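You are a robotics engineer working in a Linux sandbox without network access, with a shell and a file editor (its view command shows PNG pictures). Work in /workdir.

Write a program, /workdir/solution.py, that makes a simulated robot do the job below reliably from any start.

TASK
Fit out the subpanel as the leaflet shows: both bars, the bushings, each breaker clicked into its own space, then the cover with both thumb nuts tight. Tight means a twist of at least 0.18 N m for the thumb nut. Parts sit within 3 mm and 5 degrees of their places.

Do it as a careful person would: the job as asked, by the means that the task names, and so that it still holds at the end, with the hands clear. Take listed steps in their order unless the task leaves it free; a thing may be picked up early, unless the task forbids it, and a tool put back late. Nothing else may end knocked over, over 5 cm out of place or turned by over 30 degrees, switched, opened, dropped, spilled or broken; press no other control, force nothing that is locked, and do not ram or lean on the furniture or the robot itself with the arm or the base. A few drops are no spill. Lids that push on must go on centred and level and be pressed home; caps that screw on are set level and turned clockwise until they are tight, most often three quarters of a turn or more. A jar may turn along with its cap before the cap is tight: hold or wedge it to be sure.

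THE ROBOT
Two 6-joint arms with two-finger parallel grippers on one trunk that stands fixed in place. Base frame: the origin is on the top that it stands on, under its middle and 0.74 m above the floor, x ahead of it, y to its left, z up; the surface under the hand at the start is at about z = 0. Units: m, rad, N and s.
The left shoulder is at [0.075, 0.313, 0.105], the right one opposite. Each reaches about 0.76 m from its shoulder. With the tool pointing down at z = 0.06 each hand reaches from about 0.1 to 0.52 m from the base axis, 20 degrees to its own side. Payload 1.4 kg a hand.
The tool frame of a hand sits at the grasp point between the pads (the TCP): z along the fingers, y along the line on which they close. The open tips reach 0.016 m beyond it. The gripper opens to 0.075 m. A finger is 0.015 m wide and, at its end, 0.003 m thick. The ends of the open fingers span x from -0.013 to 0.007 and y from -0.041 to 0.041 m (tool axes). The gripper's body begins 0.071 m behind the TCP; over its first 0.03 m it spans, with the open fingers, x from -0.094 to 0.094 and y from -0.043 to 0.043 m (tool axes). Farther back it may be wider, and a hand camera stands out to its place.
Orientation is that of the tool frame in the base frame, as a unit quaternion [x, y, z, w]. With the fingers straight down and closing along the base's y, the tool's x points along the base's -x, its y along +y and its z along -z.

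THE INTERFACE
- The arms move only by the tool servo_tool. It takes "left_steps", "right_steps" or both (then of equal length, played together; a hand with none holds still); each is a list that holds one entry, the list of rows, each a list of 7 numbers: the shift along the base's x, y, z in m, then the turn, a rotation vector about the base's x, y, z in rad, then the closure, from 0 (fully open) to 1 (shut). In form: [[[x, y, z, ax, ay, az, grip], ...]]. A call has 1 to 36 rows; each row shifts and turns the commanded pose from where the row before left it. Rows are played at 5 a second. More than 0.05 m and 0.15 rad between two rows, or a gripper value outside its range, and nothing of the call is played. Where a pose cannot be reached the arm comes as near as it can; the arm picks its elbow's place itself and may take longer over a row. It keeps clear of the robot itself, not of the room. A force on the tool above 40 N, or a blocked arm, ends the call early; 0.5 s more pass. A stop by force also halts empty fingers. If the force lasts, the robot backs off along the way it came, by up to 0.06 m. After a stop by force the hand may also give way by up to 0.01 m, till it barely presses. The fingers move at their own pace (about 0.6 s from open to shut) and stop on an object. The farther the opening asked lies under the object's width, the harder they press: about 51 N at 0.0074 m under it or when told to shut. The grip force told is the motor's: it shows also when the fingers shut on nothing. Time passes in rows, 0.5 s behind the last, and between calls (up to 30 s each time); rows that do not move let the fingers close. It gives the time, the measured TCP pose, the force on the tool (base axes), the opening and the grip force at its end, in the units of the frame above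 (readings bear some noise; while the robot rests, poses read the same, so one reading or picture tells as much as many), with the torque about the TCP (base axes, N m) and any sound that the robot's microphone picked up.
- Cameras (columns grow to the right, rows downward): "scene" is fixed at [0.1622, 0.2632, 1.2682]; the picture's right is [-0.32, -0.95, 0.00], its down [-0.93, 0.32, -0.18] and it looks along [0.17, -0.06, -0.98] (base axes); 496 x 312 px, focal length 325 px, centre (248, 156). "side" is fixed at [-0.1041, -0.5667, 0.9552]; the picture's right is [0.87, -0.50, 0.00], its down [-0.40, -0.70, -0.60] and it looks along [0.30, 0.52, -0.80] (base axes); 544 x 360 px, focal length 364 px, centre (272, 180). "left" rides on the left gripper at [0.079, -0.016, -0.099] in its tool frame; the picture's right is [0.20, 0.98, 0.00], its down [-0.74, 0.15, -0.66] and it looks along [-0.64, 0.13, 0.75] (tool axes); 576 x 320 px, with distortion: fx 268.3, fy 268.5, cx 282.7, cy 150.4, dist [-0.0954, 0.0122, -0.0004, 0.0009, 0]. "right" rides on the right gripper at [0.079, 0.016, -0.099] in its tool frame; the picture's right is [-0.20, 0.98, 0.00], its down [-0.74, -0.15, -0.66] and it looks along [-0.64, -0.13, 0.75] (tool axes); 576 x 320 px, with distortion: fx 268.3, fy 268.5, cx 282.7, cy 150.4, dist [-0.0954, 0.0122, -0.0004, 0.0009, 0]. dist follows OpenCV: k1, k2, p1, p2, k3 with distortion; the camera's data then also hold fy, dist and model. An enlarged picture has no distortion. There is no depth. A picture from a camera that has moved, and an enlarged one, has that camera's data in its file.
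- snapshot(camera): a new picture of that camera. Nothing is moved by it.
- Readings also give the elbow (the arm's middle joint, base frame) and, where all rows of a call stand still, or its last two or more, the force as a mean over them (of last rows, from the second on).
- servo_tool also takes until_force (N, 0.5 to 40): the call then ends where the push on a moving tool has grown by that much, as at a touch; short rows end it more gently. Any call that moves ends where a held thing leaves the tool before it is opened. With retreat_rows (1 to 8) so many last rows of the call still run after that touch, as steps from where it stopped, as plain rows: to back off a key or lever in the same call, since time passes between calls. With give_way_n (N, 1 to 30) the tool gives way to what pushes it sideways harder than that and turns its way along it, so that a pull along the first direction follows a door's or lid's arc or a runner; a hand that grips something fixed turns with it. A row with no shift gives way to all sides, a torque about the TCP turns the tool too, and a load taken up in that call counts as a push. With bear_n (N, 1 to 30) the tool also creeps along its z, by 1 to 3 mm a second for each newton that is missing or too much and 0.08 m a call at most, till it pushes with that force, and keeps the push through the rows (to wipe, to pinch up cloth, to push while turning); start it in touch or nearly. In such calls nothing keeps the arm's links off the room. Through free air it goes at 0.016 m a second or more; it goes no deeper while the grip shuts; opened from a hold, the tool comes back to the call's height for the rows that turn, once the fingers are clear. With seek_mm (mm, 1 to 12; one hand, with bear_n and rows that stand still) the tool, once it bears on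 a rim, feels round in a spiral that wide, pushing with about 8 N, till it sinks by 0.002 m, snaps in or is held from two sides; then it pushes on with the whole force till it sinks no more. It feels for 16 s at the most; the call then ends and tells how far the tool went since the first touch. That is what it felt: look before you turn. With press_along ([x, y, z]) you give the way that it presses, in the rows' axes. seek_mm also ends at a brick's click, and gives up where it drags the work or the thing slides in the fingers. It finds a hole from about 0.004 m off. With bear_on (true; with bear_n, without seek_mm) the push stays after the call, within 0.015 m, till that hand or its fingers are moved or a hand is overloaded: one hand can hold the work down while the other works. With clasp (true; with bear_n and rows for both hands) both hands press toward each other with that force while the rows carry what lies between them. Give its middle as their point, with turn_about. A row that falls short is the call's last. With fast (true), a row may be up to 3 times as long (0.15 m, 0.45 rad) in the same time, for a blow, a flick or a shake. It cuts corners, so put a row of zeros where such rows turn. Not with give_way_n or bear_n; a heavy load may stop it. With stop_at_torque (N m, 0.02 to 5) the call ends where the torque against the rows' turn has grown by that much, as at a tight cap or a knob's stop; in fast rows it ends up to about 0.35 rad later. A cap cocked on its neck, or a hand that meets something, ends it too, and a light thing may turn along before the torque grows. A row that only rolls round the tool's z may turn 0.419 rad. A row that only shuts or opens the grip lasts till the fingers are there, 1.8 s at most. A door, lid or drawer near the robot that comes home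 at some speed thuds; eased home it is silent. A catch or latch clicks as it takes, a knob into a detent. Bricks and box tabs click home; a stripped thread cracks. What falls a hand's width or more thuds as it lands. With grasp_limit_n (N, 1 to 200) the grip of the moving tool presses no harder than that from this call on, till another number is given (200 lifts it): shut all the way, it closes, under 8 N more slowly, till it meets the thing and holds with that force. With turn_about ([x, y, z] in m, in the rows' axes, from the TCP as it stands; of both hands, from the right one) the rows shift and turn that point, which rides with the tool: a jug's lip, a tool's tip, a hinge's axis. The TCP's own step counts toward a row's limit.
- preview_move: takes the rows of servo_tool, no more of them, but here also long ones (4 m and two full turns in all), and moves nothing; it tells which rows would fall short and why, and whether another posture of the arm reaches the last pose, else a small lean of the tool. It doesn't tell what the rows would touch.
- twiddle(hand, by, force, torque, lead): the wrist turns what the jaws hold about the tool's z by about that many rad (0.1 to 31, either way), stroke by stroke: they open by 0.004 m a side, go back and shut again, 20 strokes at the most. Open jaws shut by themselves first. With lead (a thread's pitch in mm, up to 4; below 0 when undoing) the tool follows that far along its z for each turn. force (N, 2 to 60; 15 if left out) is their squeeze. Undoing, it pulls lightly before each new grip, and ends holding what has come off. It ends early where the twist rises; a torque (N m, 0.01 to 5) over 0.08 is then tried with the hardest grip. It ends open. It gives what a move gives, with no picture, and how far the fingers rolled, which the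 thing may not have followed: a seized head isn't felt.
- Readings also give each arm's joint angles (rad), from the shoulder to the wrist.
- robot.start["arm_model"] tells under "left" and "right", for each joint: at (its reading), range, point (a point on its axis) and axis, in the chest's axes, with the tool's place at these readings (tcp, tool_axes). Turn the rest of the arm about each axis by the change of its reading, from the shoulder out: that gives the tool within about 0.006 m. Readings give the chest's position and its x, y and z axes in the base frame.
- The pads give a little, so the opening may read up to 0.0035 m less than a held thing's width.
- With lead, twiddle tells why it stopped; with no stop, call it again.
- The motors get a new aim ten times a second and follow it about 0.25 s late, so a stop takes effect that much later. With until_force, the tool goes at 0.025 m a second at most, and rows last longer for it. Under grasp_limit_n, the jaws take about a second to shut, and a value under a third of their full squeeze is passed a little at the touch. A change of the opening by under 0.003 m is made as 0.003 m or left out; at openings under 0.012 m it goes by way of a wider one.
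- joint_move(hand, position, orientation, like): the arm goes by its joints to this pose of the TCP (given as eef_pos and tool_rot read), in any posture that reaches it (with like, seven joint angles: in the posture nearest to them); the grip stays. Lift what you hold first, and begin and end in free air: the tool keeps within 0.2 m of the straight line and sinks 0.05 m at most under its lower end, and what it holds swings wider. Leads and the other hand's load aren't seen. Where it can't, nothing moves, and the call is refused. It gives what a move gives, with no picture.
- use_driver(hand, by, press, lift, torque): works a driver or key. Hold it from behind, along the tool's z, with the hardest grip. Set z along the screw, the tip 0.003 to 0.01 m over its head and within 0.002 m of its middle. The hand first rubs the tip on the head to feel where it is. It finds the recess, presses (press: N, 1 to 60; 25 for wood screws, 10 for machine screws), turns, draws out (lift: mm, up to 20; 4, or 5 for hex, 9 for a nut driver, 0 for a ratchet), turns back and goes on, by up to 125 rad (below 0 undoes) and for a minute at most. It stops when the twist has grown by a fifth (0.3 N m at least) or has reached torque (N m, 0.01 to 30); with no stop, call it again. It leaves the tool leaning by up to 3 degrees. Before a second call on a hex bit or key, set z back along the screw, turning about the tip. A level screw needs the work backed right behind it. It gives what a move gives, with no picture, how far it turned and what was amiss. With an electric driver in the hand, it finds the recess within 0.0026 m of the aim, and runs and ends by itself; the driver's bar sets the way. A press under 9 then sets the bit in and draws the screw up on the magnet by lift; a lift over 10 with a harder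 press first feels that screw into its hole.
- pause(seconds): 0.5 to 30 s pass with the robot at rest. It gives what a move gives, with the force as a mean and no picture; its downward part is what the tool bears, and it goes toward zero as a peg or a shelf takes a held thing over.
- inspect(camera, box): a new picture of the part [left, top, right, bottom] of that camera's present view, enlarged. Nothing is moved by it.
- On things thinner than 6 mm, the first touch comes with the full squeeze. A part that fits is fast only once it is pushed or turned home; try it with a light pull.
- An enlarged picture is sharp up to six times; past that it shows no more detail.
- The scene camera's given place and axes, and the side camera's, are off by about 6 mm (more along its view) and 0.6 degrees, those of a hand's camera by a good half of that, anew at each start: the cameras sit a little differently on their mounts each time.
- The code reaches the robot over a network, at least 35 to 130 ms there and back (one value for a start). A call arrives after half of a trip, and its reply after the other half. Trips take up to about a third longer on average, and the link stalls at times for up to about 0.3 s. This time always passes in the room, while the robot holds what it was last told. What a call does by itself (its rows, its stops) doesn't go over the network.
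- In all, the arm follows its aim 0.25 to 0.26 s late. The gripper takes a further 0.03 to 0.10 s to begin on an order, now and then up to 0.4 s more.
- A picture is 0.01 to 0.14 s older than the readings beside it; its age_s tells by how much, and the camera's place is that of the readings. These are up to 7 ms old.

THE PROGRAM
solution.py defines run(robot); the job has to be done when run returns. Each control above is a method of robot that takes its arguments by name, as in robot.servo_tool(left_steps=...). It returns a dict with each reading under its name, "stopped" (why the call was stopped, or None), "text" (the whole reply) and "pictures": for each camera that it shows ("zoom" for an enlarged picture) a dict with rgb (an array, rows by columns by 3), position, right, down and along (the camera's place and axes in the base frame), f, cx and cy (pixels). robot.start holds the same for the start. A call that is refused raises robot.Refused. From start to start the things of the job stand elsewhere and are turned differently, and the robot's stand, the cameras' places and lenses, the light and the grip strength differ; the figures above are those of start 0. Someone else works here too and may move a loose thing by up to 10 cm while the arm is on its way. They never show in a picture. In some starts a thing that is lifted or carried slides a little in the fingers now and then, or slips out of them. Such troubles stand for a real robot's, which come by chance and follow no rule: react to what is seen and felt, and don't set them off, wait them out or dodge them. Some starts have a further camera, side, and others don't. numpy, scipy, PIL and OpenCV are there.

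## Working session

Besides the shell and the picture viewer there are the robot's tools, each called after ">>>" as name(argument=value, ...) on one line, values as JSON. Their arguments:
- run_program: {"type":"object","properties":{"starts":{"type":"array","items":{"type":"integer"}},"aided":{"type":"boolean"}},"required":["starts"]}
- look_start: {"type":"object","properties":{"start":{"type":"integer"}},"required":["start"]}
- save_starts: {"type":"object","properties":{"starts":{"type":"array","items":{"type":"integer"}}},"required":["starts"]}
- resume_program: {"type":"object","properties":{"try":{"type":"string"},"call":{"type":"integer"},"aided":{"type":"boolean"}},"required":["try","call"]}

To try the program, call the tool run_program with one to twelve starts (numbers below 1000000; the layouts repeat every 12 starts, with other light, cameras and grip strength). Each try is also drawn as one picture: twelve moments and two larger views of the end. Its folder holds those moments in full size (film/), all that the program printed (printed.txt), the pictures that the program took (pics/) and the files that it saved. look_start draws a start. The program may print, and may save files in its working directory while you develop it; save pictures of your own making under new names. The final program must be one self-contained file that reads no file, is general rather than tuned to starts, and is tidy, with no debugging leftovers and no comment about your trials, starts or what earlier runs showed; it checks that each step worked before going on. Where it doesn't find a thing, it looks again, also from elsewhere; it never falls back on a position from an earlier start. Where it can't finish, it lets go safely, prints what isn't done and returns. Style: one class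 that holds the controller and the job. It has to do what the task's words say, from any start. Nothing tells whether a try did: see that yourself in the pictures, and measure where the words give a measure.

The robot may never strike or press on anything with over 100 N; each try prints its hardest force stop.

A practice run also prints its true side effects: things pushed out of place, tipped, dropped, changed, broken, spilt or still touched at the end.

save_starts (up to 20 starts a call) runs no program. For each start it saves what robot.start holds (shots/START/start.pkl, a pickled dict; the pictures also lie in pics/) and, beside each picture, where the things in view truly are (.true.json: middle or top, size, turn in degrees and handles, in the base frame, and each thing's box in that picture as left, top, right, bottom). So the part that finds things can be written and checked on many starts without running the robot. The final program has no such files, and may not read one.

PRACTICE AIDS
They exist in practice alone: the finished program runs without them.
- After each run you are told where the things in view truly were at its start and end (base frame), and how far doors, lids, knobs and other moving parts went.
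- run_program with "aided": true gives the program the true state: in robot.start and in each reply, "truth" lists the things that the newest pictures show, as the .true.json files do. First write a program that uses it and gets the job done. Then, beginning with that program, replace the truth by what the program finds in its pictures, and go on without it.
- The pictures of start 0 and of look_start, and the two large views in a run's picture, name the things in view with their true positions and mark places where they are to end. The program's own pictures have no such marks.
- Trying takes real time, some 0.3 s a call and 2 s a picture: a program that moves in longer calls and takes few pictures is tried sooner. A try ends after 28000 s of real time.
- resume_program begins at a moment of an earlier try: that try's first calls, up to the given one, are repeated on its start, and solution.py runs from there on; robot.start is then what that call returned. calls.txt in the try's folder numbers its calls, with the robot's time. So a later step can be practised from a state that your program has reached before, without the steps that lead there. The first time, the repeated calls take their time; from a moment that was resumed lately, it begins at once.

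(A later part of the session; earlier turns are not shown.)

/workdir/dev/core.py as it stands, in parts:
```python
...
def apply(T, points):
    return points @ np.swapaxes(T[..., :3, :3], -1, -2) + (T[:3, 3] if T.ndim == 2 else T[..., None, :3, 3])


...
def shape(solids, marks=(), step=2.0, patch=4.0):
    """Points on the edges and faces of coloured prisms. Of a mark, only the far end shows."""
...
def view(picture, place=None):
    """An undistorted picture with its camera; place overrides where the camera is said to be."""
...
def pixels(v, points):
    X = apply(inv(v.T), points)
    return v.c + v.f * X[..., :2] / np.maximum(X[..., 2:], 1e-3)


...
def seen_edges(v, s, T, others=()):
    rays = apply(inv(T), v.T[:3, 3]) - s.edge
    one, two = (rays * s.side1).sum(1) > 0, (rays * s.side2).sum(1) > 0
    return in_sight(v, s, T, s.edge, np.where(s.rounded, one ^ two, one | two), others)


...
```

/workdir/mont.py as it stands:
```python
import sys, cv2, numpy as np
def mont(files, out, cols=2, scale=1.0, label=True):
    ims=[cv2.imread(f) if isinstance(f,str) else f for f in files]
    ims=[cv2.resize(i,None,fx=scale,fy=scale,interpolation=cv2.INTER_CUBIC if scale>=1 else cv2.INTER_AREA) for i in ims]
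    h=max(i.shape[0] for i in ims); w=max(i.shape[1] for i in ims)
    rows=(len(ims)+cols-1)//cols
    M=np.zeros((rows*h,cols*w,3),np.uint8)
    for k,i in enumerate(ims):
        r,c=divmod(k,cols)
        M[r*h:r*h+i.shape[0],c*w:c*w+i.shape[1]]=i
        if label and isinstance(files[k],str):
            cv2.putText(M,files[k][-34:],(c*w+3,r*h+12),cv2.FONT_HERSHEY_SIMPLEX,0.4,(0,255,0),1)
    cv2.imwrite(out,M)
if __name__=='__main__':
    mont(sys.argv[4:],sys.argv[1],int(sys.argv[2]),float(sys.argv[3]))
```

>>> run_program(starts=[0,13,26,15,4,5,18,31,20,9,10,23], aided=true)

```text
start 0: the program ran to its end; ended at 26 s after 31 calls; force stops 0; side effects: none; picture: runs/009_start0/film.png
truly, at the start (base frame, m): neutral bar middle [0.49, 0.297, 0.008], turned -96.0 degrees; ground bar middle [0.596, 0.421, 0.008], turned -112.0 degrees; cable bushing middle [0.636, 0.502, 0.013], turned 3.0 degrees; cable bushing middle [0.408, 0.335, 0.013], turned 31.0 degrees; cable bushing middle [0.435, 0.181, 0.013], turned -93.0 degrees; subpanel cover middle [0.355, 0.546, 0.021], turned -97.0 degrees; orange double breaker middle [0.419, -0.171, 0.025], turned -139.0 degrees; yellow breaker middle [0.207, -0.182, 0.012], turned 104.0 degrees; white breaker middle [0.496, 0.021, 0.012], turned 27.0 degrees; blue breaker middle [0.128, 0.049, 0.012], turned -124.0 degrees; yellow breaker middle [0.274, -0.424, 0.012], turned 107.0 degrees; yellow breaker middle [0.427, 0.043, 0.012], turned 178.0 degrees; white breaker middle [0.51, -0.285, 0.012], turned -170.0 degrees; thumb nut middle [0.098, -0.182, 0.008], turned 163.0 degrees; thumb nut middle [0.502, -0.064, 0.008], turned 101.0 degrees; cable staple carton middle [0.67, -0.35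, 0.035], turned -99.0 degrees
truly, at the end (base frame, m): neutral bar middle [0.49, 0.297, 0.008], turned -96.0 degrees; ground bar middle [0.596, 0.421, 0.008], turned -112.0 degrees; cable bushing middle [0.636, 0.502, 0.013], turned 3.0 degrees; cable bushing middle [0.408, 0.335, 0.013], turned 31.0 degrees; cable bushing middle [0.435, 0.181, 0.013], turned -93.0 degrees; subpanel cover middle [0.355, 0.546, 0.021], turned -97.0 degrees; orange double breaker middle [0.419, -0.171, 0.025], turned -139.0 degrees; yellow breaker middle [0.207, -0.182, 0.012], turned 104.0 degrees; white breaker middle [0.496, 0.021, 0.012], turned 27.0 degrees; blue breaker middle [0.128, 0.049, 0.012], turned -124.0 degrees; yellow breaker middle [0.274, -0.424, 0.012], turned 107.0 degrees; yellow breaker middle [0.427, 0.043, 0.012], turned 178.0 degrees; white breaker middle [0.51, -0.285, 0.012], turned -170.0 degrees; thumb nut middle [0.098, -0.182, 0.008], turned 163.0 degrees; thumb nut middle [0.502, -0.064, 0.008], turned 101.0 degrees
[None, None, None, None] [0.31714915 0.3        0.28306725] True

start 13: the program ran to its end; ended at 24 s after 31 calls; force stops 0; side effects: none; picture: runs/009_start13/film.png
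truly, at the start (base frame, m): neutral bar middle [0.44, 0.288, 0.008], turned -57.0 degrees; ground bar middle [0.613, 0.47, 0.008], turned 139.0 degrees; cable bushing middle [0.473, 0.183, 0.013], turned 142.0 degrees; cable bushing middle [0.522, -0.051, 0.013], turned 61.0 degrees; cable bushing middle [0.425, 0.155, 0.013], turned -93.0 degrees; subpanel cover middle [0.29, 0.522, 0.019], turned 163.0 degrees; orange double breaker middle [0.315, -0.186, 0.025], turned -23.0 degrees; yellow breaker middle [0.236, -0.352, 0.012], turned -157.0 degrees; white breaker middle [0.44, -0.26, 0.012], turned 21.0 degrees; blue breaker middle [0.131, 0.015, 0.012], turned 39.0 degrees; yellow breaker middle [0.337, -0.294, 0.012], turned 96.0 degrees; yellow breaker middle [0.145, -0.108, 0.012], turned -101.0 degrees; white breaker middle [0.472, 0.064, 0.012], turned 53.0 degrees; thumb nut middle [0.339, -0.101, 0.008], turned 121.0 degrees; thumb nut middle [0.467, -0.026, 0.008], turned 122.0 degrees; cable staple carton middle [0.67, -0.35, 0.035], turned -99.0 degrees
truly, at the end (base frame, m): neutral bar middle [0.44, 0.288, 0.008], turned -57.0 degrees; ground bar middle [0.613, 0.47, 0.008], turned 139.0 degrees; cable bushing middle [0.473, 0.183, 0.013], turned 142.0 degrees; cable bushing middle [0.522, -0.051, 0.013], turned 61.0 degrees; cable bushing middle [0.425, 0.155, 0.013], turned -93.0 degrees; subpanel cover middle [0.29, 0.522, 0.019], turned 163.0 degrees; orange double breaker middle [0.315, -0.186, 0.025], turned -23.0 degrees; yellow breaker middle [0.236, -0.352, 0.012], turned -157.0 degrees; white breaker middle [0.44, -0.26, 0.012], turned 21.0 degrees; blue breaker middle [0.131, 0.015, 0.012], turned 39.0 degrees; yellow breaker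 middle [0.337, -0.294, 0.012], turned 96.0 degrees; yellow breaker middle [0.145, -0.108, 0.012], turned -101.0 degrees; white breaker middle [0.472, 0.064, 0.012], turned 53.0 degrees; thumb nut middle [0.339, -0.101, 0.008], turned 121.0 degrees; thumb nut middle [0.467, -0.026, 0.008], turned 122.0 degrees
[None, None, None, None] [0.31714915 0.3        0.28306725] True

start 26: the program ran to its end; ended at 25 s after 31 calls; force stops 0; side effects: none; picture: runs/009_start26/film.png
truly, at the start (base frame, m): neutral bar middle [0.574, -0.076, 0.008], turned 90.0 degrees; ground bar middle [0.454, -0.141, 0.008], turned 82.0 degrees; cable bushing middle [0.433, -0.017, 0.013], turned 13.0 degrees; cable bushing middle [0.461, 0.051, 0.013], turned 51.0 degrees; cable bushing middle [0.411, -0.304, 0.013], turned 63.0 degrees; subpanel cover middle [0.285, 0.045, 0.023], turned -90.0 degrees; orange double breaker middle [0.44, -0.727, 0.025], turned 85.0 degrees; yellow breaker middle [0.254, -0.728, 0.012], turned -168.0 degrees; white breaker middle [0.156, -0.631, 0.012], turned -7.0 degrees; blue breaker middle [0.088, -0.795, 0.012], turned 29.0 degrees; yellow breaker middle [0.421, -0.581, 0.012], turned 178.0 degrees; yellow breaker middle [0.417, -0.447, 0.012], turned 137.0 degrees; white breaker middle [0.316, -0.561, 0.012], turned -104.0 degrees; thumb nut middle [0.202, -0.523, 0.008], turned 73.0 degrees; thumb nut middle [0.311, -0.484, 0.008], turned -76.0 degrees
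truly, at the end (base frame, m): neutral bar middle [0.574, -0.076, 0.008], turned 90.0 degrees; ground bar middle [0.454, -0.141, 0.008], turned 82.0 degrees; cable bushing middle [0.433, -0.017, 0.013], turned 13.0 degrees; cable bushing middle [0.461, 0.051, 0.013], turned 51.0 degrees; cable bushing middle [0.411, -0.304, 0.013], turned 63.0 degrees; subpanel cover middle [0.285, 0.045, 0.023], turned -90.0 degrees; orange double breaker middle [0.44, -0.727, 0.025], turned 85.0 degrees; yellow breaker middle [0.254, -0.728, 0.012], turned -168.0 degrees; white breaker middle [0.156, -0.631, 0.012], turned -7.0 degrees; blue breaker middle [0.088, -0.795, 0.012], turned 29.0 degrees; yellow breaker middle [0.421, -0.581, 0.012], turned 178.0 degrees; yellow breaker middle [0.417, -0.447, 0.012], turned 137.0 degrees; white breaker middle [0.316, -0.561, 0.012], turned -104.0 degrees; thumb nut middle [0.202, -0.523, 0.008], turned 73.0 degrees; thumb nut middle [0.311, -0.484, 0.008], turned -76.0 degrees
[None, None, None, None] [0.31714915 0.3        0.28306725] True

start 15: the program ran to its end; ended at 23 s after 31 calls; force stops 0; side effects: none; picture: runs/009_start15/film.png
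truly, at the start (base frame, m): neutral bar middle [0.534, 0.368, 0.008], turned 103.0 degrees; ground bar middle [0.537, 0.525, 0.008], turned 130.0 degrees; cable bushing middle [0.317, 0.323, 0.013], turned -128.0 degrees; cable bushing middle [0.455, 0.23, 0.013], turned 176.0 degrees; cable bushing middle [0.519, 0.181, 0.013], turned -113.0 degrees; subpanel cover middle [0.295, 0.536, 0.023], turned -134.0 degrees; orange double breaker middle [0.355, -0.218, 0.025], turned 88.0 degrees; yellow breaker middle [0.129, 0.07, 0.012], turned -168.0 degrees; white breaker middle [0.428, 0.035, 0.012], turned 55.0 degrees; blue breaker middle [0.46, -0.089, 0.012], turned 91.0 degrees; yellow breaker middle [0.214, -0.349, 0.012], turned 161.0 degrees; yellow breaker middle [0.429, 0.138, 0.012], turned -124.0 degrees; white breaker middle [0.125, -0.105, 0.012], turned 156.0 degrees; thumb nut middle [0.452, -0.219, 0.008], turned 157.0 degrees; thumb nut middle [0.284, -0.087, 0.008], turned -52.0 degrees; cable staple carton middle [0.67, -0.35, 0.035], turned -99.0 degrees
truly, at the end (base frame, m): neutral bar middle [0.534, 0.368, 0.008], turned 103.0 degrees; ground bar middle [0.537, 0.525, 0.008], turned 130.0 degrees; cable bushing middle [0.317, 0.323, 0.013], turned -128.0 degrees; cable bushing middle [0.455, 0.23, 0.013], turned 176.0 degrees; cable bushing middle [0.519, 0.181, 0.013], turned -113.0 degrees; subpanel cover middle [0.295, 0.536, 0.023], turned -134.0 degrees; orange double breaker middle [0.355, -0.218, 0.025], turned 88.0 degrees; yellow breaker middle [0.129, 0.07, 0.012], turned -168.0 degrees; white breaker middle [0.428, 0.035, 0.012], turned 55.0 degrees; blue breaker middle [0.46, -0.089, 0.012], turned 91.0 degrees; yellow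 breaker middle [0.214, -0.349, 0.012], turned 161.0 degrees; yellow breaker middle [0.429, 0.138, 0.012], turned -124.0 degrees; white breaker middle [0.125, -0.105, 0.012], turned 156.0 degrees; thumb nut middle [0.452, -0.219, 0.008], turned 157.0 degrees; thumb nut middle [0.284, -0.087, 0.008], turned -52.0 degrees
[None, None, None, None] [0.31714915 0.3        0.28306725] True

start 4: the program ran to its end; ended at 23 s after 31 calls; force stops 0; side effects: none; picture: runs/009_start4/film.png
truly, at the start (base frame, m): neutral bar middle [0.479, 0.205, 0.008], turned 137.0 degrees; ground bar middle [0.573, 0.001, 0.008], turned -132.0 degrees; cable bushing middle [0.404, -0.226, 0.013], turned -79.0 degrees; cable bushing middle [0.463, -0.38, 0.013], turned 79.0 degrees; cable bushing middle [0.298, -0.529, 0.013], turned -107.0 degrees; subpanel cover middle [0.368, 0.081, 0.019], turned -4.0 degrees; orange double breaker middle [0.052, -0.497, 0.025], turned 60.0 degrees; yellow breaker middle [0.198, -0.499, 0.013], turned -73.0 degrees; white breaker middle [0.184, -0.632, 0.012], turned -153.0 degrees; blue breaker middle [0.391, -0.488, 0.012], turned 48.0 degrees; yellow breaker middle [0.312, -0.669, 0.012], turned -86.0 degrees; yellow breaker middle [0.165, -0.854, 0.012], turned 143.0 degrees; white breaker middle [0.338, -0.826, 0.012], turned -142.0 degrees; thumb nut middle [0.071, -0.644, 0.008], turned 68.0 degrees; thumb nut middle [0.39, -0.571, 0.008], turned -138.0 degrees; leaflet middle [0.612, -0.313, 0.133], turned -85.0 degrees
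truly, at the end (base frame, m): neutral bar middle [0.479, 0.205, 0.008], turned 137.0 degrees; ground bar middle [0.573, 0.001, 0.008], turned -132.0 degrees; cable bushing middle [0.404, -0.226, 0.013], turned -79.0 degrees; cable bushing middle [0.463, -0.38, 0.013], turned 79.0 degrees; cable bushing middle [0.298, -0.529, 0.013], turned -107.0 degrees; subpanel cover middle [0.368, 0.081, 0.019], turned -4.0 degrees; orange double breaker middle [0.052, -0.497, 0.025], turned 60.0 degrees; yellow breaker middle [0.198, -0.499, 0.013], turned -73.0 degrees; white breaker middle [0.184, -0.632, 0.012], turned -153.0 degrees; blue breaker middle [0.391, -0.488, 0.012], turned 48.0 degrees; yellow breaker middle [0.312, -0.669, 0.012], turned -86.0 degrees; yellow breaker middle [0.165, -0.854, 0.012], turned 143.0 degrees; white breaker middle [0.338, -0.826, 0.012], turned -142.0 degrees; thumb nut middle [0.071, -0.644, 0.008], turned 68.0 degrees; thumb nut middle [0.39, -0.571, 0.008], turned -138.0 degrees
[None, None, None, None] [0.31714915 0.3        0.28306725] True

start 5: the program ran to its end; ended at 23 s after 31 calls; force stops 0; side effects: none; picture: runs/009_start5/film.png
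truly, at the start (base frame, m): neutral bar middle [0.458, -0.16, 0.008], turned 118.0 degrees; ground bar middle [0.551, 0.065, 0.008], turned -98.0 degrees; cable bushing middle [0.444, -0.245, 0.013], turned 2.0 degrees; cable bushing middle [0.479, -0.084, 0.013], turned -41.0 degrees; cable bushing middle [0.301, -0.517, 0.013], turned -69.0 degrees; subpanel cover middle [0.407, 0.174, 0.023], turned -35.0 degrees; orange double breaker middle [0.381, -0.548, 0.025], turned -175.0 degrees; yellow breaker middle [0.482, -0.331, 0.012], turned 105.0 degrees; white breaker middle [0.503, -0.779, 0.012], turned 31.0 degrees; blue breaker middle [0.261, -0.627, 0.012], turned 36.0 degrees; yellow breaker middle [0.181, -0.86, 0.012], turned 178.0 degrees; yellow breaker middle [0.37, -0.705, 0.012], turned 163.0 degrees; white breaker middle [0.138, -0.706, 0.012], turned 132.0 degrees; thumb nut middle [0.259, -0.866, 0.008], turned -21.0 degrees; thumb nut middle [0.151, -0.524, 0.008], turned -63.0 degrees; leaflet middle [0.662, -0.437, 0.133], turned -94.0 degrees
truly, at the end (base frame, m): neutral bar middle [0.458, -0.16, 0.008], turned 118.0 degrees; ground bar middle [0.551, 0.065, 0.008], turned -98.0 degrees; cable bushing middle [0.444, -0.245, 0.013], turned 2.0 degrees; cable bushing middle [0.479, -0.084, 0.013], turned -41.0 degrees; cable bushing middle [0.301, -0.517, 0.013], turned -69.0 degrees; subpanel cover middle [0.407, 0.174, 0.023], turned -35.0 degrees; orange double breaker middle [0.381, -0.548, 0.025], turned -175.0 degrees; yellow breaker middle [0.482, -0.331, 0.012], turned 105.0 degrees; white breaker middle [0.503, -0.779, 0.012], turned 31.0 degrees; blue breaker middle [0.261, -0.627, 0.012], turned 36.0 degrees; yellow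 breaker middle [0.181, -0.86, 0.012], turned 178.0 degrees; yellow breaker middle [0.37, -0.705, 0.012], turned 163.0 degrees; white breaker middle [0.138, -0.706, 0.012], turned 132.0 degrees; thumb nut middle [0.259, -0.866, 0.008], turned -21.0 degrees; thumb nut middle [0.151, -0.524, 0.008], turned -63.0 degrees
[None, None, None, None] [0.31714915 0.3        0.28306725] True

start 18: the program ran to its end; ended at 25 s after 31 calls; force stops 0; side effects: none; picture: runs/009_start18/film.png
truly, at the start (base frame, m): neutral bar middle [0.502, 0.138, 0.008], turned 57.0 degrees; ground bar middle [0.463, -0.038, 0.008], turned 64.0 degrees; cable bushing middle [0.476, -0.119, 0.013], turned 19.0 degrees; cable bushing middle [0.366, -0.263, 0.013], turned 85.0 degrees; cable bushing middle [0.226, -0.515, 0.013], turned -162.0 degrees; subpanel cover middle [0.293, 0.085, 0.023], turned -79.0 degrees; orange double breaker middle [0.417, -0.632, 0.025], turned 132.0 degrees; yellow breaker middle [0.302, -0.532, 0.012], turned 93.0 degrees; white breaker middle [0.1, -0.556, 0.012], turned 120.0 degrees; blue breaker middle [0.175, -0.733, 0.012], turned -163.0 degrees; yellow breaker middle [0.301, -0.715, 0.012], turned -174.0 degrees; yellow breaker middle [0.441, -0.284, 0.012], turned -57.0 degrees; white breaker middle [0.425, -0.464, 0.012], turned 102.0 degrees; thumb nut middle [0.495, -0.644, 0.008], turned -115.0 degrees; thumb nut middle [0.404, -0.751, 0.008], turned 138.0 degrees
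truly, at the end (base frame, m): neutral bar middle [0.502, 0.138, 0.008], turned 57.0 degrees; ground bar middle [0.463, -0.038, 0.008], turned 64.0 degrees; cable bushing middle [0.476, -0.119, 0.013], turned 19.0 degrees; cable bushing middle [0.366, -0.263, 0.013], turned 85.0 degrees; cable bushing middle [0.226, -0.515, 0.013], turned -162.0 degrees; subpanel cover middle [0.293, 0.085, 0.023], turned -79.0 degrees; orange double breaker middle [0.417, -0.632, 0.025], turned 132.0 degrees; yellow breaker middle [0.302, -0.532, 0.012], turned 93.0 degrees; white breaker middle [0.1, -0.556, 0.012], turned 120.0 degrees; blue breaker middle [0.175, -0.733, 0.012], turned -163.0 degrees; yellow breaker middle [0.301, -0.715, 0.012], turned -174.0 degrees; yellow breaker middle [0.441, -0.284, 0.012], turned -57.0 degrees; white breaker middle [0.425, -0.464, 0.012], turned 102.0 degrees; thumb nut middle [0.495, -0.644, 0.008], turned -115.0 degrees; thumb nut middle [0.404, -0.751, 0.008], turned 138.0 degrees
[None, None, None, None] [0.31714915 0.3        0.28306725] True

start 31: the program ran to its end; ended at 22 s after 31 calls; force stops 0; side effects: none; picture: runs/009_start31/film.png
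truly, at the start (base frame, m): neutral bar middle [0.46, 0.076, 0.008], turned -77.0 degrees; ground bar middle [0.568, 0.033, 0.008], turned -15.0 degrees; cable bushing middle [0.497, -0.156, 0.013], turned -54.0 degrees; cable bushing middle [0.5, -0.039, 0.013], turned 124.0 degrees; cable bushing middle [0.446, -0.44, 0.013], turned 162.0 degrees; subpanel cover middle [0.271, 0.075, 0.023], turned -63.0 degrees; orange double breaker middle [0.508, -0.564, 0.025], turned 18.0 degrees; yellow breaker middle [0.439, -0.242, 0.012], turned -168.0 degrees; white breaker middle [0.259, -0.498, 0.012], turned 130.0 degrees; blue breaker middle [0.033, -0.527, 0.012], turned -70.0 degrees; yellow breaker middle [0.373, -0.708, 0.012], turned -1.0 degrees; yellow breaker middle [0.401, -0.555, 0.012], turned -179.0 degrees; white breaker middle [0.093, -0.645, 0.012], turned 59.0 degrees; thumb nut middle [0.216, -0.83, 0.008], turned 142.0 degrees; thumb nut middle [0.378, -0.79, 0.008], turned 18.0 degrees; leaflet middle [0.655, -0.265, 0.133], turned -92.0 degrees
truly, at the end (base frame, m): neutral bar middle [0.46, 0.076, 0.008], turned -77.0 degrees; ground bar middle [0.568, 0.033, 0.008], turned -15.0 degrees; cable bushing middle [0.497, -0.156, 0.013], turned -54.0 degrees; cable bushing middle [0.5, -0.039, 0.013], turned 124.0 degrees; cable bushing middle [0.446, -0.44, 0.013], turned 162.0 degrees; subpanel cover middle [0.271, 0.075, 0.023], turned -63.0 degrees; orange double breaker middle [0.508, -0.564, 0.025], turned 18.0 degrees; yellow breaker middle [0.439, -0.242, 0.012], turned -168.0 degrees; white breaker middle [0.259, -0.498, 0.012], turned 130.0 degrees; blue breaker middle [0.033, -0.527, 0.012], turned -70.0 degrees; yellow breaker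 middle [0.373, -0.708, 0.012], turned -1.0 degrees; yellow breaker middle [0.401, -0.555, 0.012], turned -179.0 degrees; white breaker middle [0.093, -0.645, 0.012], turned 59.0 degrees; thumb nut middle [0.216, -0.83, 0.008], turned 142.0 degrees; thumb nut middle [0.378, -0.79, 0.008], turned 18.0 degrees
[None, None, None, None] [0.31714915 0.3        0.28306725] True

start 20: the program ran to its end; ended at 27 s after 31 calls; force stops 0; side effects: none; picture: runs/009_start20/film.png
truly, at the start (base frame, m): neutral bar middle [0.527, 0.785, 0.008], turned -132.0 degrees; ground bar middle [0.578, 0.688, 0.008], turned 2.0 degrees; cable bushing middle [0.492, 0.27, 0.013], turned 132.0 degrees; cable bushing middle [0.474, 0.669, 0.013], turned 177.0 degrees; cable bushing middle [0.424, 0.529, 0.013], turned 108.0 degrees; subpanel cover middle [0.28, 0.672, 0.023], turned -92.0 degrees; orange double breaker middle [0.035, -0.111, 0.025], turned -111.0 degrees; yellow breaker middle [0.447, 0.376, 0.012], turned 3.0 degrees; white breaker middle [0.13, 0.049, 0.012], turned -55.0 degrees; blue breaker middle [0.331, -0.159, 0.012], turned -147.0 degrees; yellow breaker middle [0.308, 0.103, 0.012], turned 82.0 degrees; yellow breaker middle [0.427, 0.173, 0.012], turned -89.0 degrees; white breaker middle [0.409, 0.041, 0.012], turned -91.0 degrees; thumb nut middle [0.319, 0.179, 0.008], turned 0.0 degrees; thumb nut middle [0.309, 0.026, 0.008], turned 150.0 degrees; cable staple carton middle [0.67, -0.15, 0.035], turned -99.0 degrees
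truly, at the end (base frame, m): neutral bar middle [0.527, 0.785, 0.008], turned -132.0 degrees; ground bar middle [0.578, 0.688, 0.008], turned 2.0 degrees; cable bushing middle [0.492, 0.27, 0.013], turned 132.0 degrees; cable bushing middle [0.474, 0.669, 0.013], turned 177.0 degrees; cable bushing middle [0.424, 0.529, 0.013], turned 108.0 degrees; subpanel cover middle [0.28, 0.672, 0.023], turned -92.0 degrees; orange double breaker middle [0.035, -0.111, 0.025], turned -111.0 degrees; yellow breaker middle [0.447, 0.376, 0.012], turned 3.0 degrees; white breaker middle [0.13, 0.049, 0.012], turned -55.0 degrees; blue breaker middle [0.331, -0.159, 0.012], turned -147.0 degrees; yellow breaker middle [0.308, 0.103, 0.012], turned 82.0 degrees; yellow breaker middle [0.427, 0.173, 0.012], turned -89.0 degrees; white breaker middle [0.409, 0.041, 0.012], turned -91.0 degrees; thumb nut middle [0.319, 0.179, 0.008], turned 0.0 degrees; thumb nut middle [0.309, 0.026, 0.008], turned 150.0 degrees
[None, None, None, None] [0.31714915 0.3        0.28306725] True

start 9: the program ran to its end; ended at 22 s after 31 calls; force stops 0; side effects: none; picture: runs/009_start9/film.png
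truly, at the start (base frame, m): neutral bar middle [0.423, 0.093, 0.008], turned -150.0 degrees; ground bar middle [0.566, 0.006, 0.008], turned 63.0 degrees; cable bushing middle [0.421, -0.019, 0.013], turned 120.0 degrees; cable bushing middle [0.411, -0.24, 0.013], turned -149.0 degrees; cable bushing middle [0.366, -0.543, 0.013], turned -82.0 degrees; subpanel cover middle [0.232, 0.108, 0.021], turned 95.0 degrees; orange double breaker middle [0.017, -0.629, 0.025], turned -112.0 degrees; yellow breaker middle [0.318, -0.729, 0.012], turned -65.0 degrees; white breaker middle [0.366, -0.62, 0.012], turned -78.0 degrees; blue breaker middle [0.26, -0.495, 0.012], turned 113.0 degrees; yellow breaker middle [0.085, -0.52, 0.012], turned 100.0 degrees; yellow breaker middle [0.434, -0.317, 0.012], turned -166.0 degrees; white breaker middle [0.403, -0.465, 0.012], turned -167.0 degrees; thumb nut middle [0.205, -0.563, 0.008], turned -155.0 degrees; thumb nut middle [0.198, -0.801, 0.008], turned 112.0 degrees; leaflet middle [0.621, -0.319, 0.133], turned -83.0 degrees
truly, at the end (base frame, m): neutral bar middle [0.423, 0.093, 0.008], turned -150.0 degrees; ground bar middle [0.566, 0.006, 0.008], turned 63.0 degrees; cable bushing middle [0.421, -0.019, 0.013], turned 120.0 degrees; cable bushing middle [0.411, -0.24, 0.013], turned -149.0 degrees; cable bushing middle [0.366, -0.543, 0.013], turned -82.0 degrees; subpanel cover middle [0.232, 0.108, 0.021], turned 95.0 degrees; orange double breaker middle [0.017, -0.629, 0.025], turned -112.0 degrees; yellow breaker middle [0.318, -0.729, 0.012], turned -65.0 degrees; white breaker middle [0.366, -0.62, 0.012], turned -78.0 degrees; blue breaker middle [0.26, -0.495, 0.012], turned 113.0 degrees;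 yellow breaker middle [0.085, -0.52, 0.012], turned 100.0 degrees; yellow breaker middle [0.434, -0.317, 0.012], turned -166.0 degrees; white breaker middle [0.403, -0.465, 0.012], turned -167.0 degrees; thumb nut middle [0.205, -0.563, 0.008], turned -155.0 degrees; thumb nut middle [0.198, -0.801, 0.008], turned 112.0 degrees
[None, None, None, None] [0.31714915 0.3        0.28306725] True

start 10: the program ran to its end; ended at 24 s after 31 calls; force stops 0; side effects: none; picture: runs/009_start10/film.png
truly, at the start (base frame, m): neutral bar middle [0.352, 0.245, 0.008], turned 142.0 degrees; ground bar middle [0.574, -0.039, 0.008], turned -7.0 degrees; cable bushing middle [0.511, 0.014, 0.013], turned 105.0 degrees; cable bushing middle [0.42, -0.367, 0.013], turned -109.0 degrees; cable bushing middle [0.449, -0.287, 0.013], turned 121.0 degrees; subpanel cover middle [0.235, 0.011, 0.02], turned -167.0 degrees; orange double breaker middle [0.212, -0.808, 0.025], turned -131.0 degrees; yellow breaker middle [0.292, -0.503, 0.012], turned 175.0 degrees; white breaker middle [0.396, -0.644, 0.012], turned 84.0 degrees; blue breaker middle [0.296, -0.595, 0.012], turned 98.0 degrees; yellow breaker middle [0.355, -0.799, 0.012], turned -64.0 degrees; yellow breaker middle [0.117, -0.697, 0.012], turned 175.0 degrees; white breaker middle [0.099, -0.557, 0.012], turned -104.0 degrees; thumb nut middle [0.123, -0.373, 0.008], turned 149.0 degrees; thumb nut middle [0.43, -0.487, 0.008], turned 102.0 degrees
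truly, at the end (base frame, m): neutral bar middle [0.352, 0.245, 0.008], turned 142.0 degrees; ground bar middle [0.574, -0.039, 0.008], turned -7.0 degrees; cable bushing middle [0.511, 0.014, 0.013], turned 105.0 degrees; cable bushing middle [0.42, -0.367, 0.013], turned -109.0 degrees; cable bushing middle [0.449, -0.287, 0.013], turned 121.0 degrees; subpanel cover middle [0.235, 0.011, 0.02], turned -167.0 degrees; orange double breaker middle [0.212, -0.808, 0.025], turned -131.0 degrees; yellow breaker middle [0.292, -0.503, 0.012], turned 175.0 degrees; white breaker middle [0.396, -0.644, 0.012], turned 84.0 degrees; blue breaker middle [0.296, -0.595, 0.012], turned 98.0 degrees; yellow breaker middle [0.355, -0.799, 0.012], turned -64.0 degrees; yellow breaker middle [0.117, -0.697, 0.012], turned 175.0 degrees; white breaker middle [0.099, -0.557, 0.012], turned -104.0 degrees; thumb nut middle [0.123, -0.373, 0.008], turned 149.0 degrees; thumb nut middle [0.43, -0.487, 0.008], turned 102.0 degrees
[None, None, None, None] [0.31714915 0.3        0.28306725] True

start 23: the program ran to its end; ended at 25 s after 31 calls; force stops 0; side effects: none; picture: runs/009_start23/film.png
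truly, at the start (base frame, m): neutral bar middle [0.453, 0.635, 0.008], turned 100.0 degrees; ground bar middle [0.522, 0.712, 0.008], turned 67.0 degrees; cable bushing middle [0.436, 0.326, 0.013], turned -112.0 degrees; cable bushing middle [0.559, 0.577, 0.013], turned 2.0 degrees; cable bushing middle [0.446, 0.527, 0.013], turned -49.0 degrees; subpanel cover middle [0.225, 0.568, 0.023], turned -110.0 degrees; orange double breaker middle [0.425, 0.145, 0.025], turned -32.0 degrees; yellow breaker middle [0.045, -0.129, 0.012], turned -172.0 degrees; white breaker middle [0.246, -0.153, 0.012], turned 9.0 degrees; blue breaker middle [0.31, -0.193, 0.012], turned -82.0 degrees; yellow breaker middle [0.193, -0.366, 0.012], turned 71.0 degrees; yellow breaker middle [0.464, -0.079, 0.012], turned 60.0 degrees; white breaker middle [0.367, -0.356, 0.012], turned 171.0 degrees; thumb nut middle [0.307, -0.08, 0.008], turned 75.0 degrees; thumb nut middle [0.441, 0.031, 0.008], turned 74.0 degrees; cable staple carton middle [0.62, -0.3, 0.035], turned -99.0 degrees
truly, at the end (base frame, m): neutral bar middle [0.453, 0.635, 0.008], turned 100.0 degrees; ground bar middle [0.522, 0.712, 0.008], turned 67.0 degrees; cable bushing middle [0.436, 0.326, 0.013], turned -112.0 degrees; cable bushing middle [0.559, 0.577, 0.013], turned 2.0 degrees; cable bushing middle [0.446, 0.527, 0.013], turned -49.0 degrees; subpanel cover middle [0.225, 0.568, 0.023], turned -110.0 degrees; orange double breaker middle [0.425, 0.145, 0.025], turned -32.0 degrees; yellow breaker middle [0.045, -0.129, 0.012], turned -172.0 degrees; white breaker middle [0.246, -0.153, 0.012], turned 9.0 degrees; blue breaker middle [0.31, -0.193, 0.012], turned -82.0 degrees; yellow breaker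 middle [0.193, -0.366, 0.012], turned 71.0 degrees; yellow breaker middle [0.464, -0.079, 0.012], turned 60.0 degrees; white breaker middle [0.367, -0.356, 0.012], turned 171.0 degrees; thumb nut middle [0.307, -0.08, 0.008], turned 75.0 degrees; thumb nut middle [0.441, 0.031, 0.008], turned 74.0 degrees
[None, None, None, None] [0.31714915 0.3        0.28306725] True
```

```bash
cd /workdir; cat > dev/dl.py <<'E'
import sys,pickle,glob,time; sys.path.insert(0,'/workdir'); sys.path.insert(0,'/workdir/dev')
from core import *
import mont
np.set_printoptions(precision=4,suppress=True,linewidth=170)
STARTS=[0,13,26,15,4,5,18,31,20,9,10,23]
def load(st,run='009'): return pickle.load(open(f'/workdir/runs/{run}_start{st}/log.pkl','rb'))
def draw(v,items,scale=1,others=(),col=(0,255,0)):
    im=cv2.resize(v.rgb[...,::-1],None,fx=scale,fy=scale,interpolation=cv2.INTER_CUBIC)
    for s,T in items:
        for u in pixels(v,apply(T,s.edge[seen_edges(v,s,T,others)])): cv2.circle(im,tuple(np.round(((u+.5)*scale-.5)*8).astype(int)),5,col,-1,cv2.LINE_AA,3)
    return im
def stitch(pics):
    H,W=pics[0]['rgb'].shape[:2]; n=int(round(len(pics)**.5))
    p=dict(pics[0]); p['rgb']=np.vstack([np.hstack([q['rgb'] for q in pics[j*n:j*n+n]]) for j in range(n)]); return p
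def ortho(v,res=0.003,h=0):
    x,y=np.meshgrid(np.arange(0.8,-0.2,-res),np.arange(1.0,-1.05,-res),indexing='ij'); U=pixels(v,np.stack([x,y,0*x+h],-1)).astype(np.float32)
    return cv2.remap(cv2.GaussianBlur(v.rgb[...,::-1].copy(),(0,0),.8),U[...,0],U[...,1],cv2.INTER_LINEAR)
E
cat > /tmp/a.py <<'E'
import sys; sys.path.insert(0,'/workdir/dev')
from dl import *
L=load(0)
for l in L[:4]: p=l['pic']; print(l['box'],p['f'],p['cx'],p['cy'],p['rgb'].shape,p['along'],p['rgb'].mean((0,1)))
ims=[]
for st in STARTS:
    L=load(st); ims.append(ortho(view(stitch([l['pic'] for l in L if l['tag']=='park'])),0.0033))
mont.mont(ims,'/workdir/v/a.png',3,1)
E
python3 /tmp/a.py
```

```text
[0.0, 0.0, 165.33333333333334, 104.0] 975.1 744.0 468.0 (312, 496, 3) [ 0.1661 -0.057  -0.9845] [182.2598 175.5086 168.075 ]
[165.33333333333334, 0.0, 330.6666666666667, 104.0] 974.7 248.0 467.8 (312, 496, 3) [ 0.1661 -0.057  -0.9845] [173.654  166.011  156.1293]
[330.6666666666667, 0.0, 496.0, 104.0] 975.1 -248.0 468.0 (312, 496, 3) [ 0.1661 -0.057  -0.9845] [139.9534 128.5527 112.7147]
[0.0, 104.0, 165.33333333333334, 208.0] 975.1 744.0 156.0 (312, 496, 3) [ 0.1661 -0.057  -0.9845] [150.7538 140.106  124.9247]
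```

View /workdir/v/a.png

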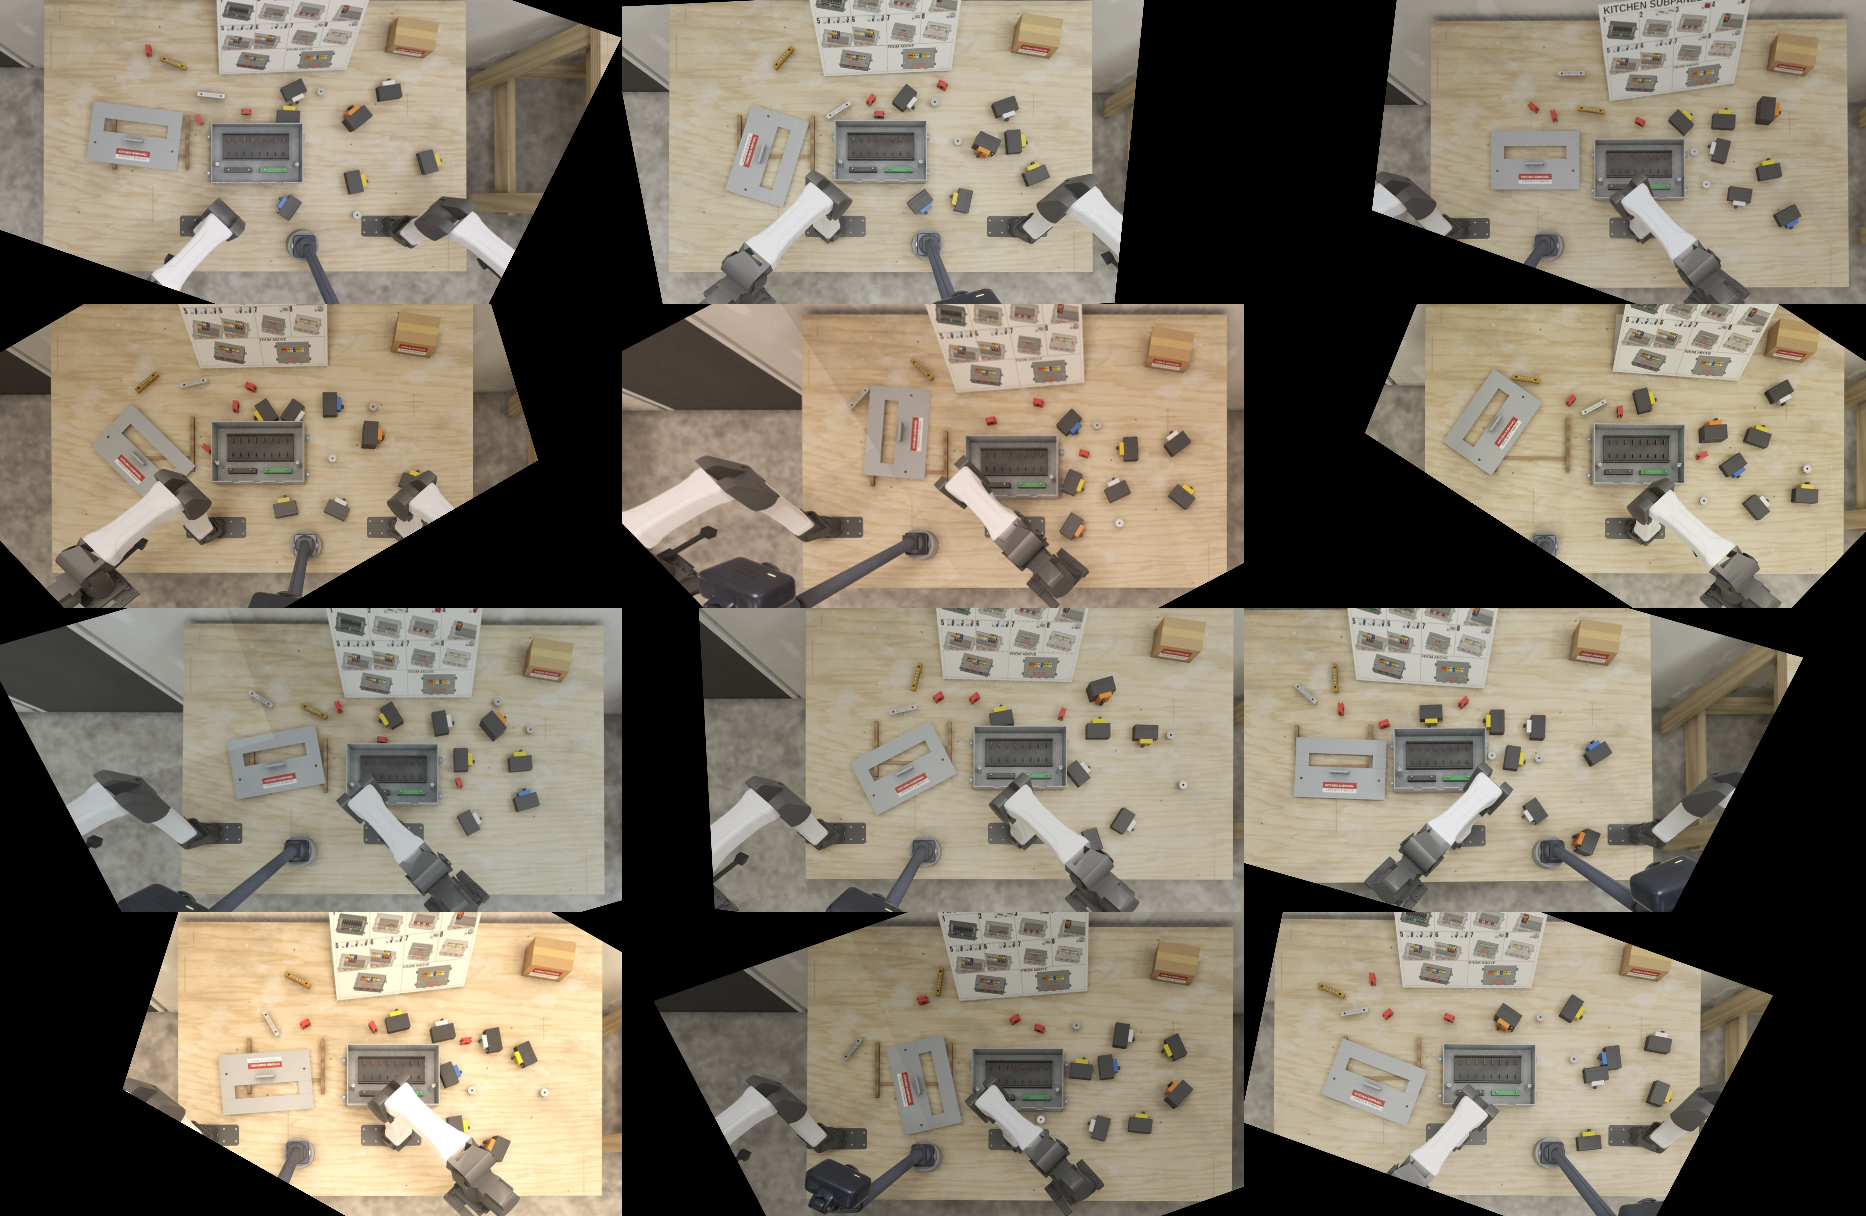

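```bash
cd /workdir; cat > /tmp/a.py <<'E'
import sys; sys.path.insert(0,'/workdir/dev')
from dl import *
for st in STARTS:
    L=load(st); tr={}
    for l in L:
        for t in l['truth'] or []:
            if t['name'] in('leaflet','cable staple carton') or t['name'].split()[-1] not in('bar','bushing','breaker','nut','cover'): tr[t['name']]=(t['centre'],t['size'],t['yaw'],t['tilt'],t['foot_top_z'])
    print(st,tr)
ims=[]
for st in(4,9):
    L=load(st); ims+= [l['pic']['rgb'][...,::-1] for l in L if l['tag']=='over' and l['cam']=='right']
ims+=[[l for l in load(st) if l['tag']=='side'][0]['pic']['rgb'][...,::-1] for st in (4,9,13)]
mont.mont(ims,'/workdir/v/a.png',3,1)
E
python3 /tmp/a.py
```

```text
0 {'cable staple carton': ([0.67, -0.35, 0.035], [0.13, 0.09, 0.07], -99.0, 0, [0.0, 0.07])}
13 {'leaflet': ([0.661, 0.133, 0.133], [0.42, 0.193, 0.265], -87.0, 0, [0.0, 0.265])}
26 {'leaflet': ([0.608, -0.397, 0.133], [0.42, 0.193, 0.265], -82.0, 0, [0.0, 0.265])}
15 {'cable staple carton': ([0.67, -0.35, 0.035], [0.13, 0.09, 0.07], -99.0, 0, [0.0, 0.07])}
4 {'leaflet': ([0.612, -0.313, 0.133], [0.42, 0.193, 0.265], -85.0, 0, [0.0, 0.265])}
5 {'leaflet': ([0.662, -0.437, 0.133], [0.42, 0.193, 0.265], -94.0, 0, [0.0, 0.265])}
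18 {'leaflet': ([0.608, -0.346, 0.133], [0.42, 0.193, 0.265], -89.0, 0, [0.0, 0.265])}
31 {'leaflet': ([0.655, -0.265, 0.133], [0.42, 0.193, 0.265], -92.0, 0, [0.0, 0.265])}
20 {'leaflet': ([0.654, 0.403, 0.133], [0.42, 0.193, 0.265], -94.0, 0, [0.0, 0.265])}
9 {'leaflet': ([0.621, -0.319, 0.133], [0.42, 0.193, 0.265], -83.0, 0, [0.0, 0.265])}
10 {'leaflet': ([0.625, -0.305, 0.133], [0.42, 0.193, 0.265], -85.0, 0, [0.0, 0.265])}
23 {'cable staple carton': ([0.62, -0.3, 0.035], [0.13, 0.09, 0.07], -99.0, 0, [0.0, 0.07]), 'leaflet': ([0.634, 0.27, 0.133], [0.42, 0.193, 0.265], -90.0, 0, [0.0, 0.265])}
```

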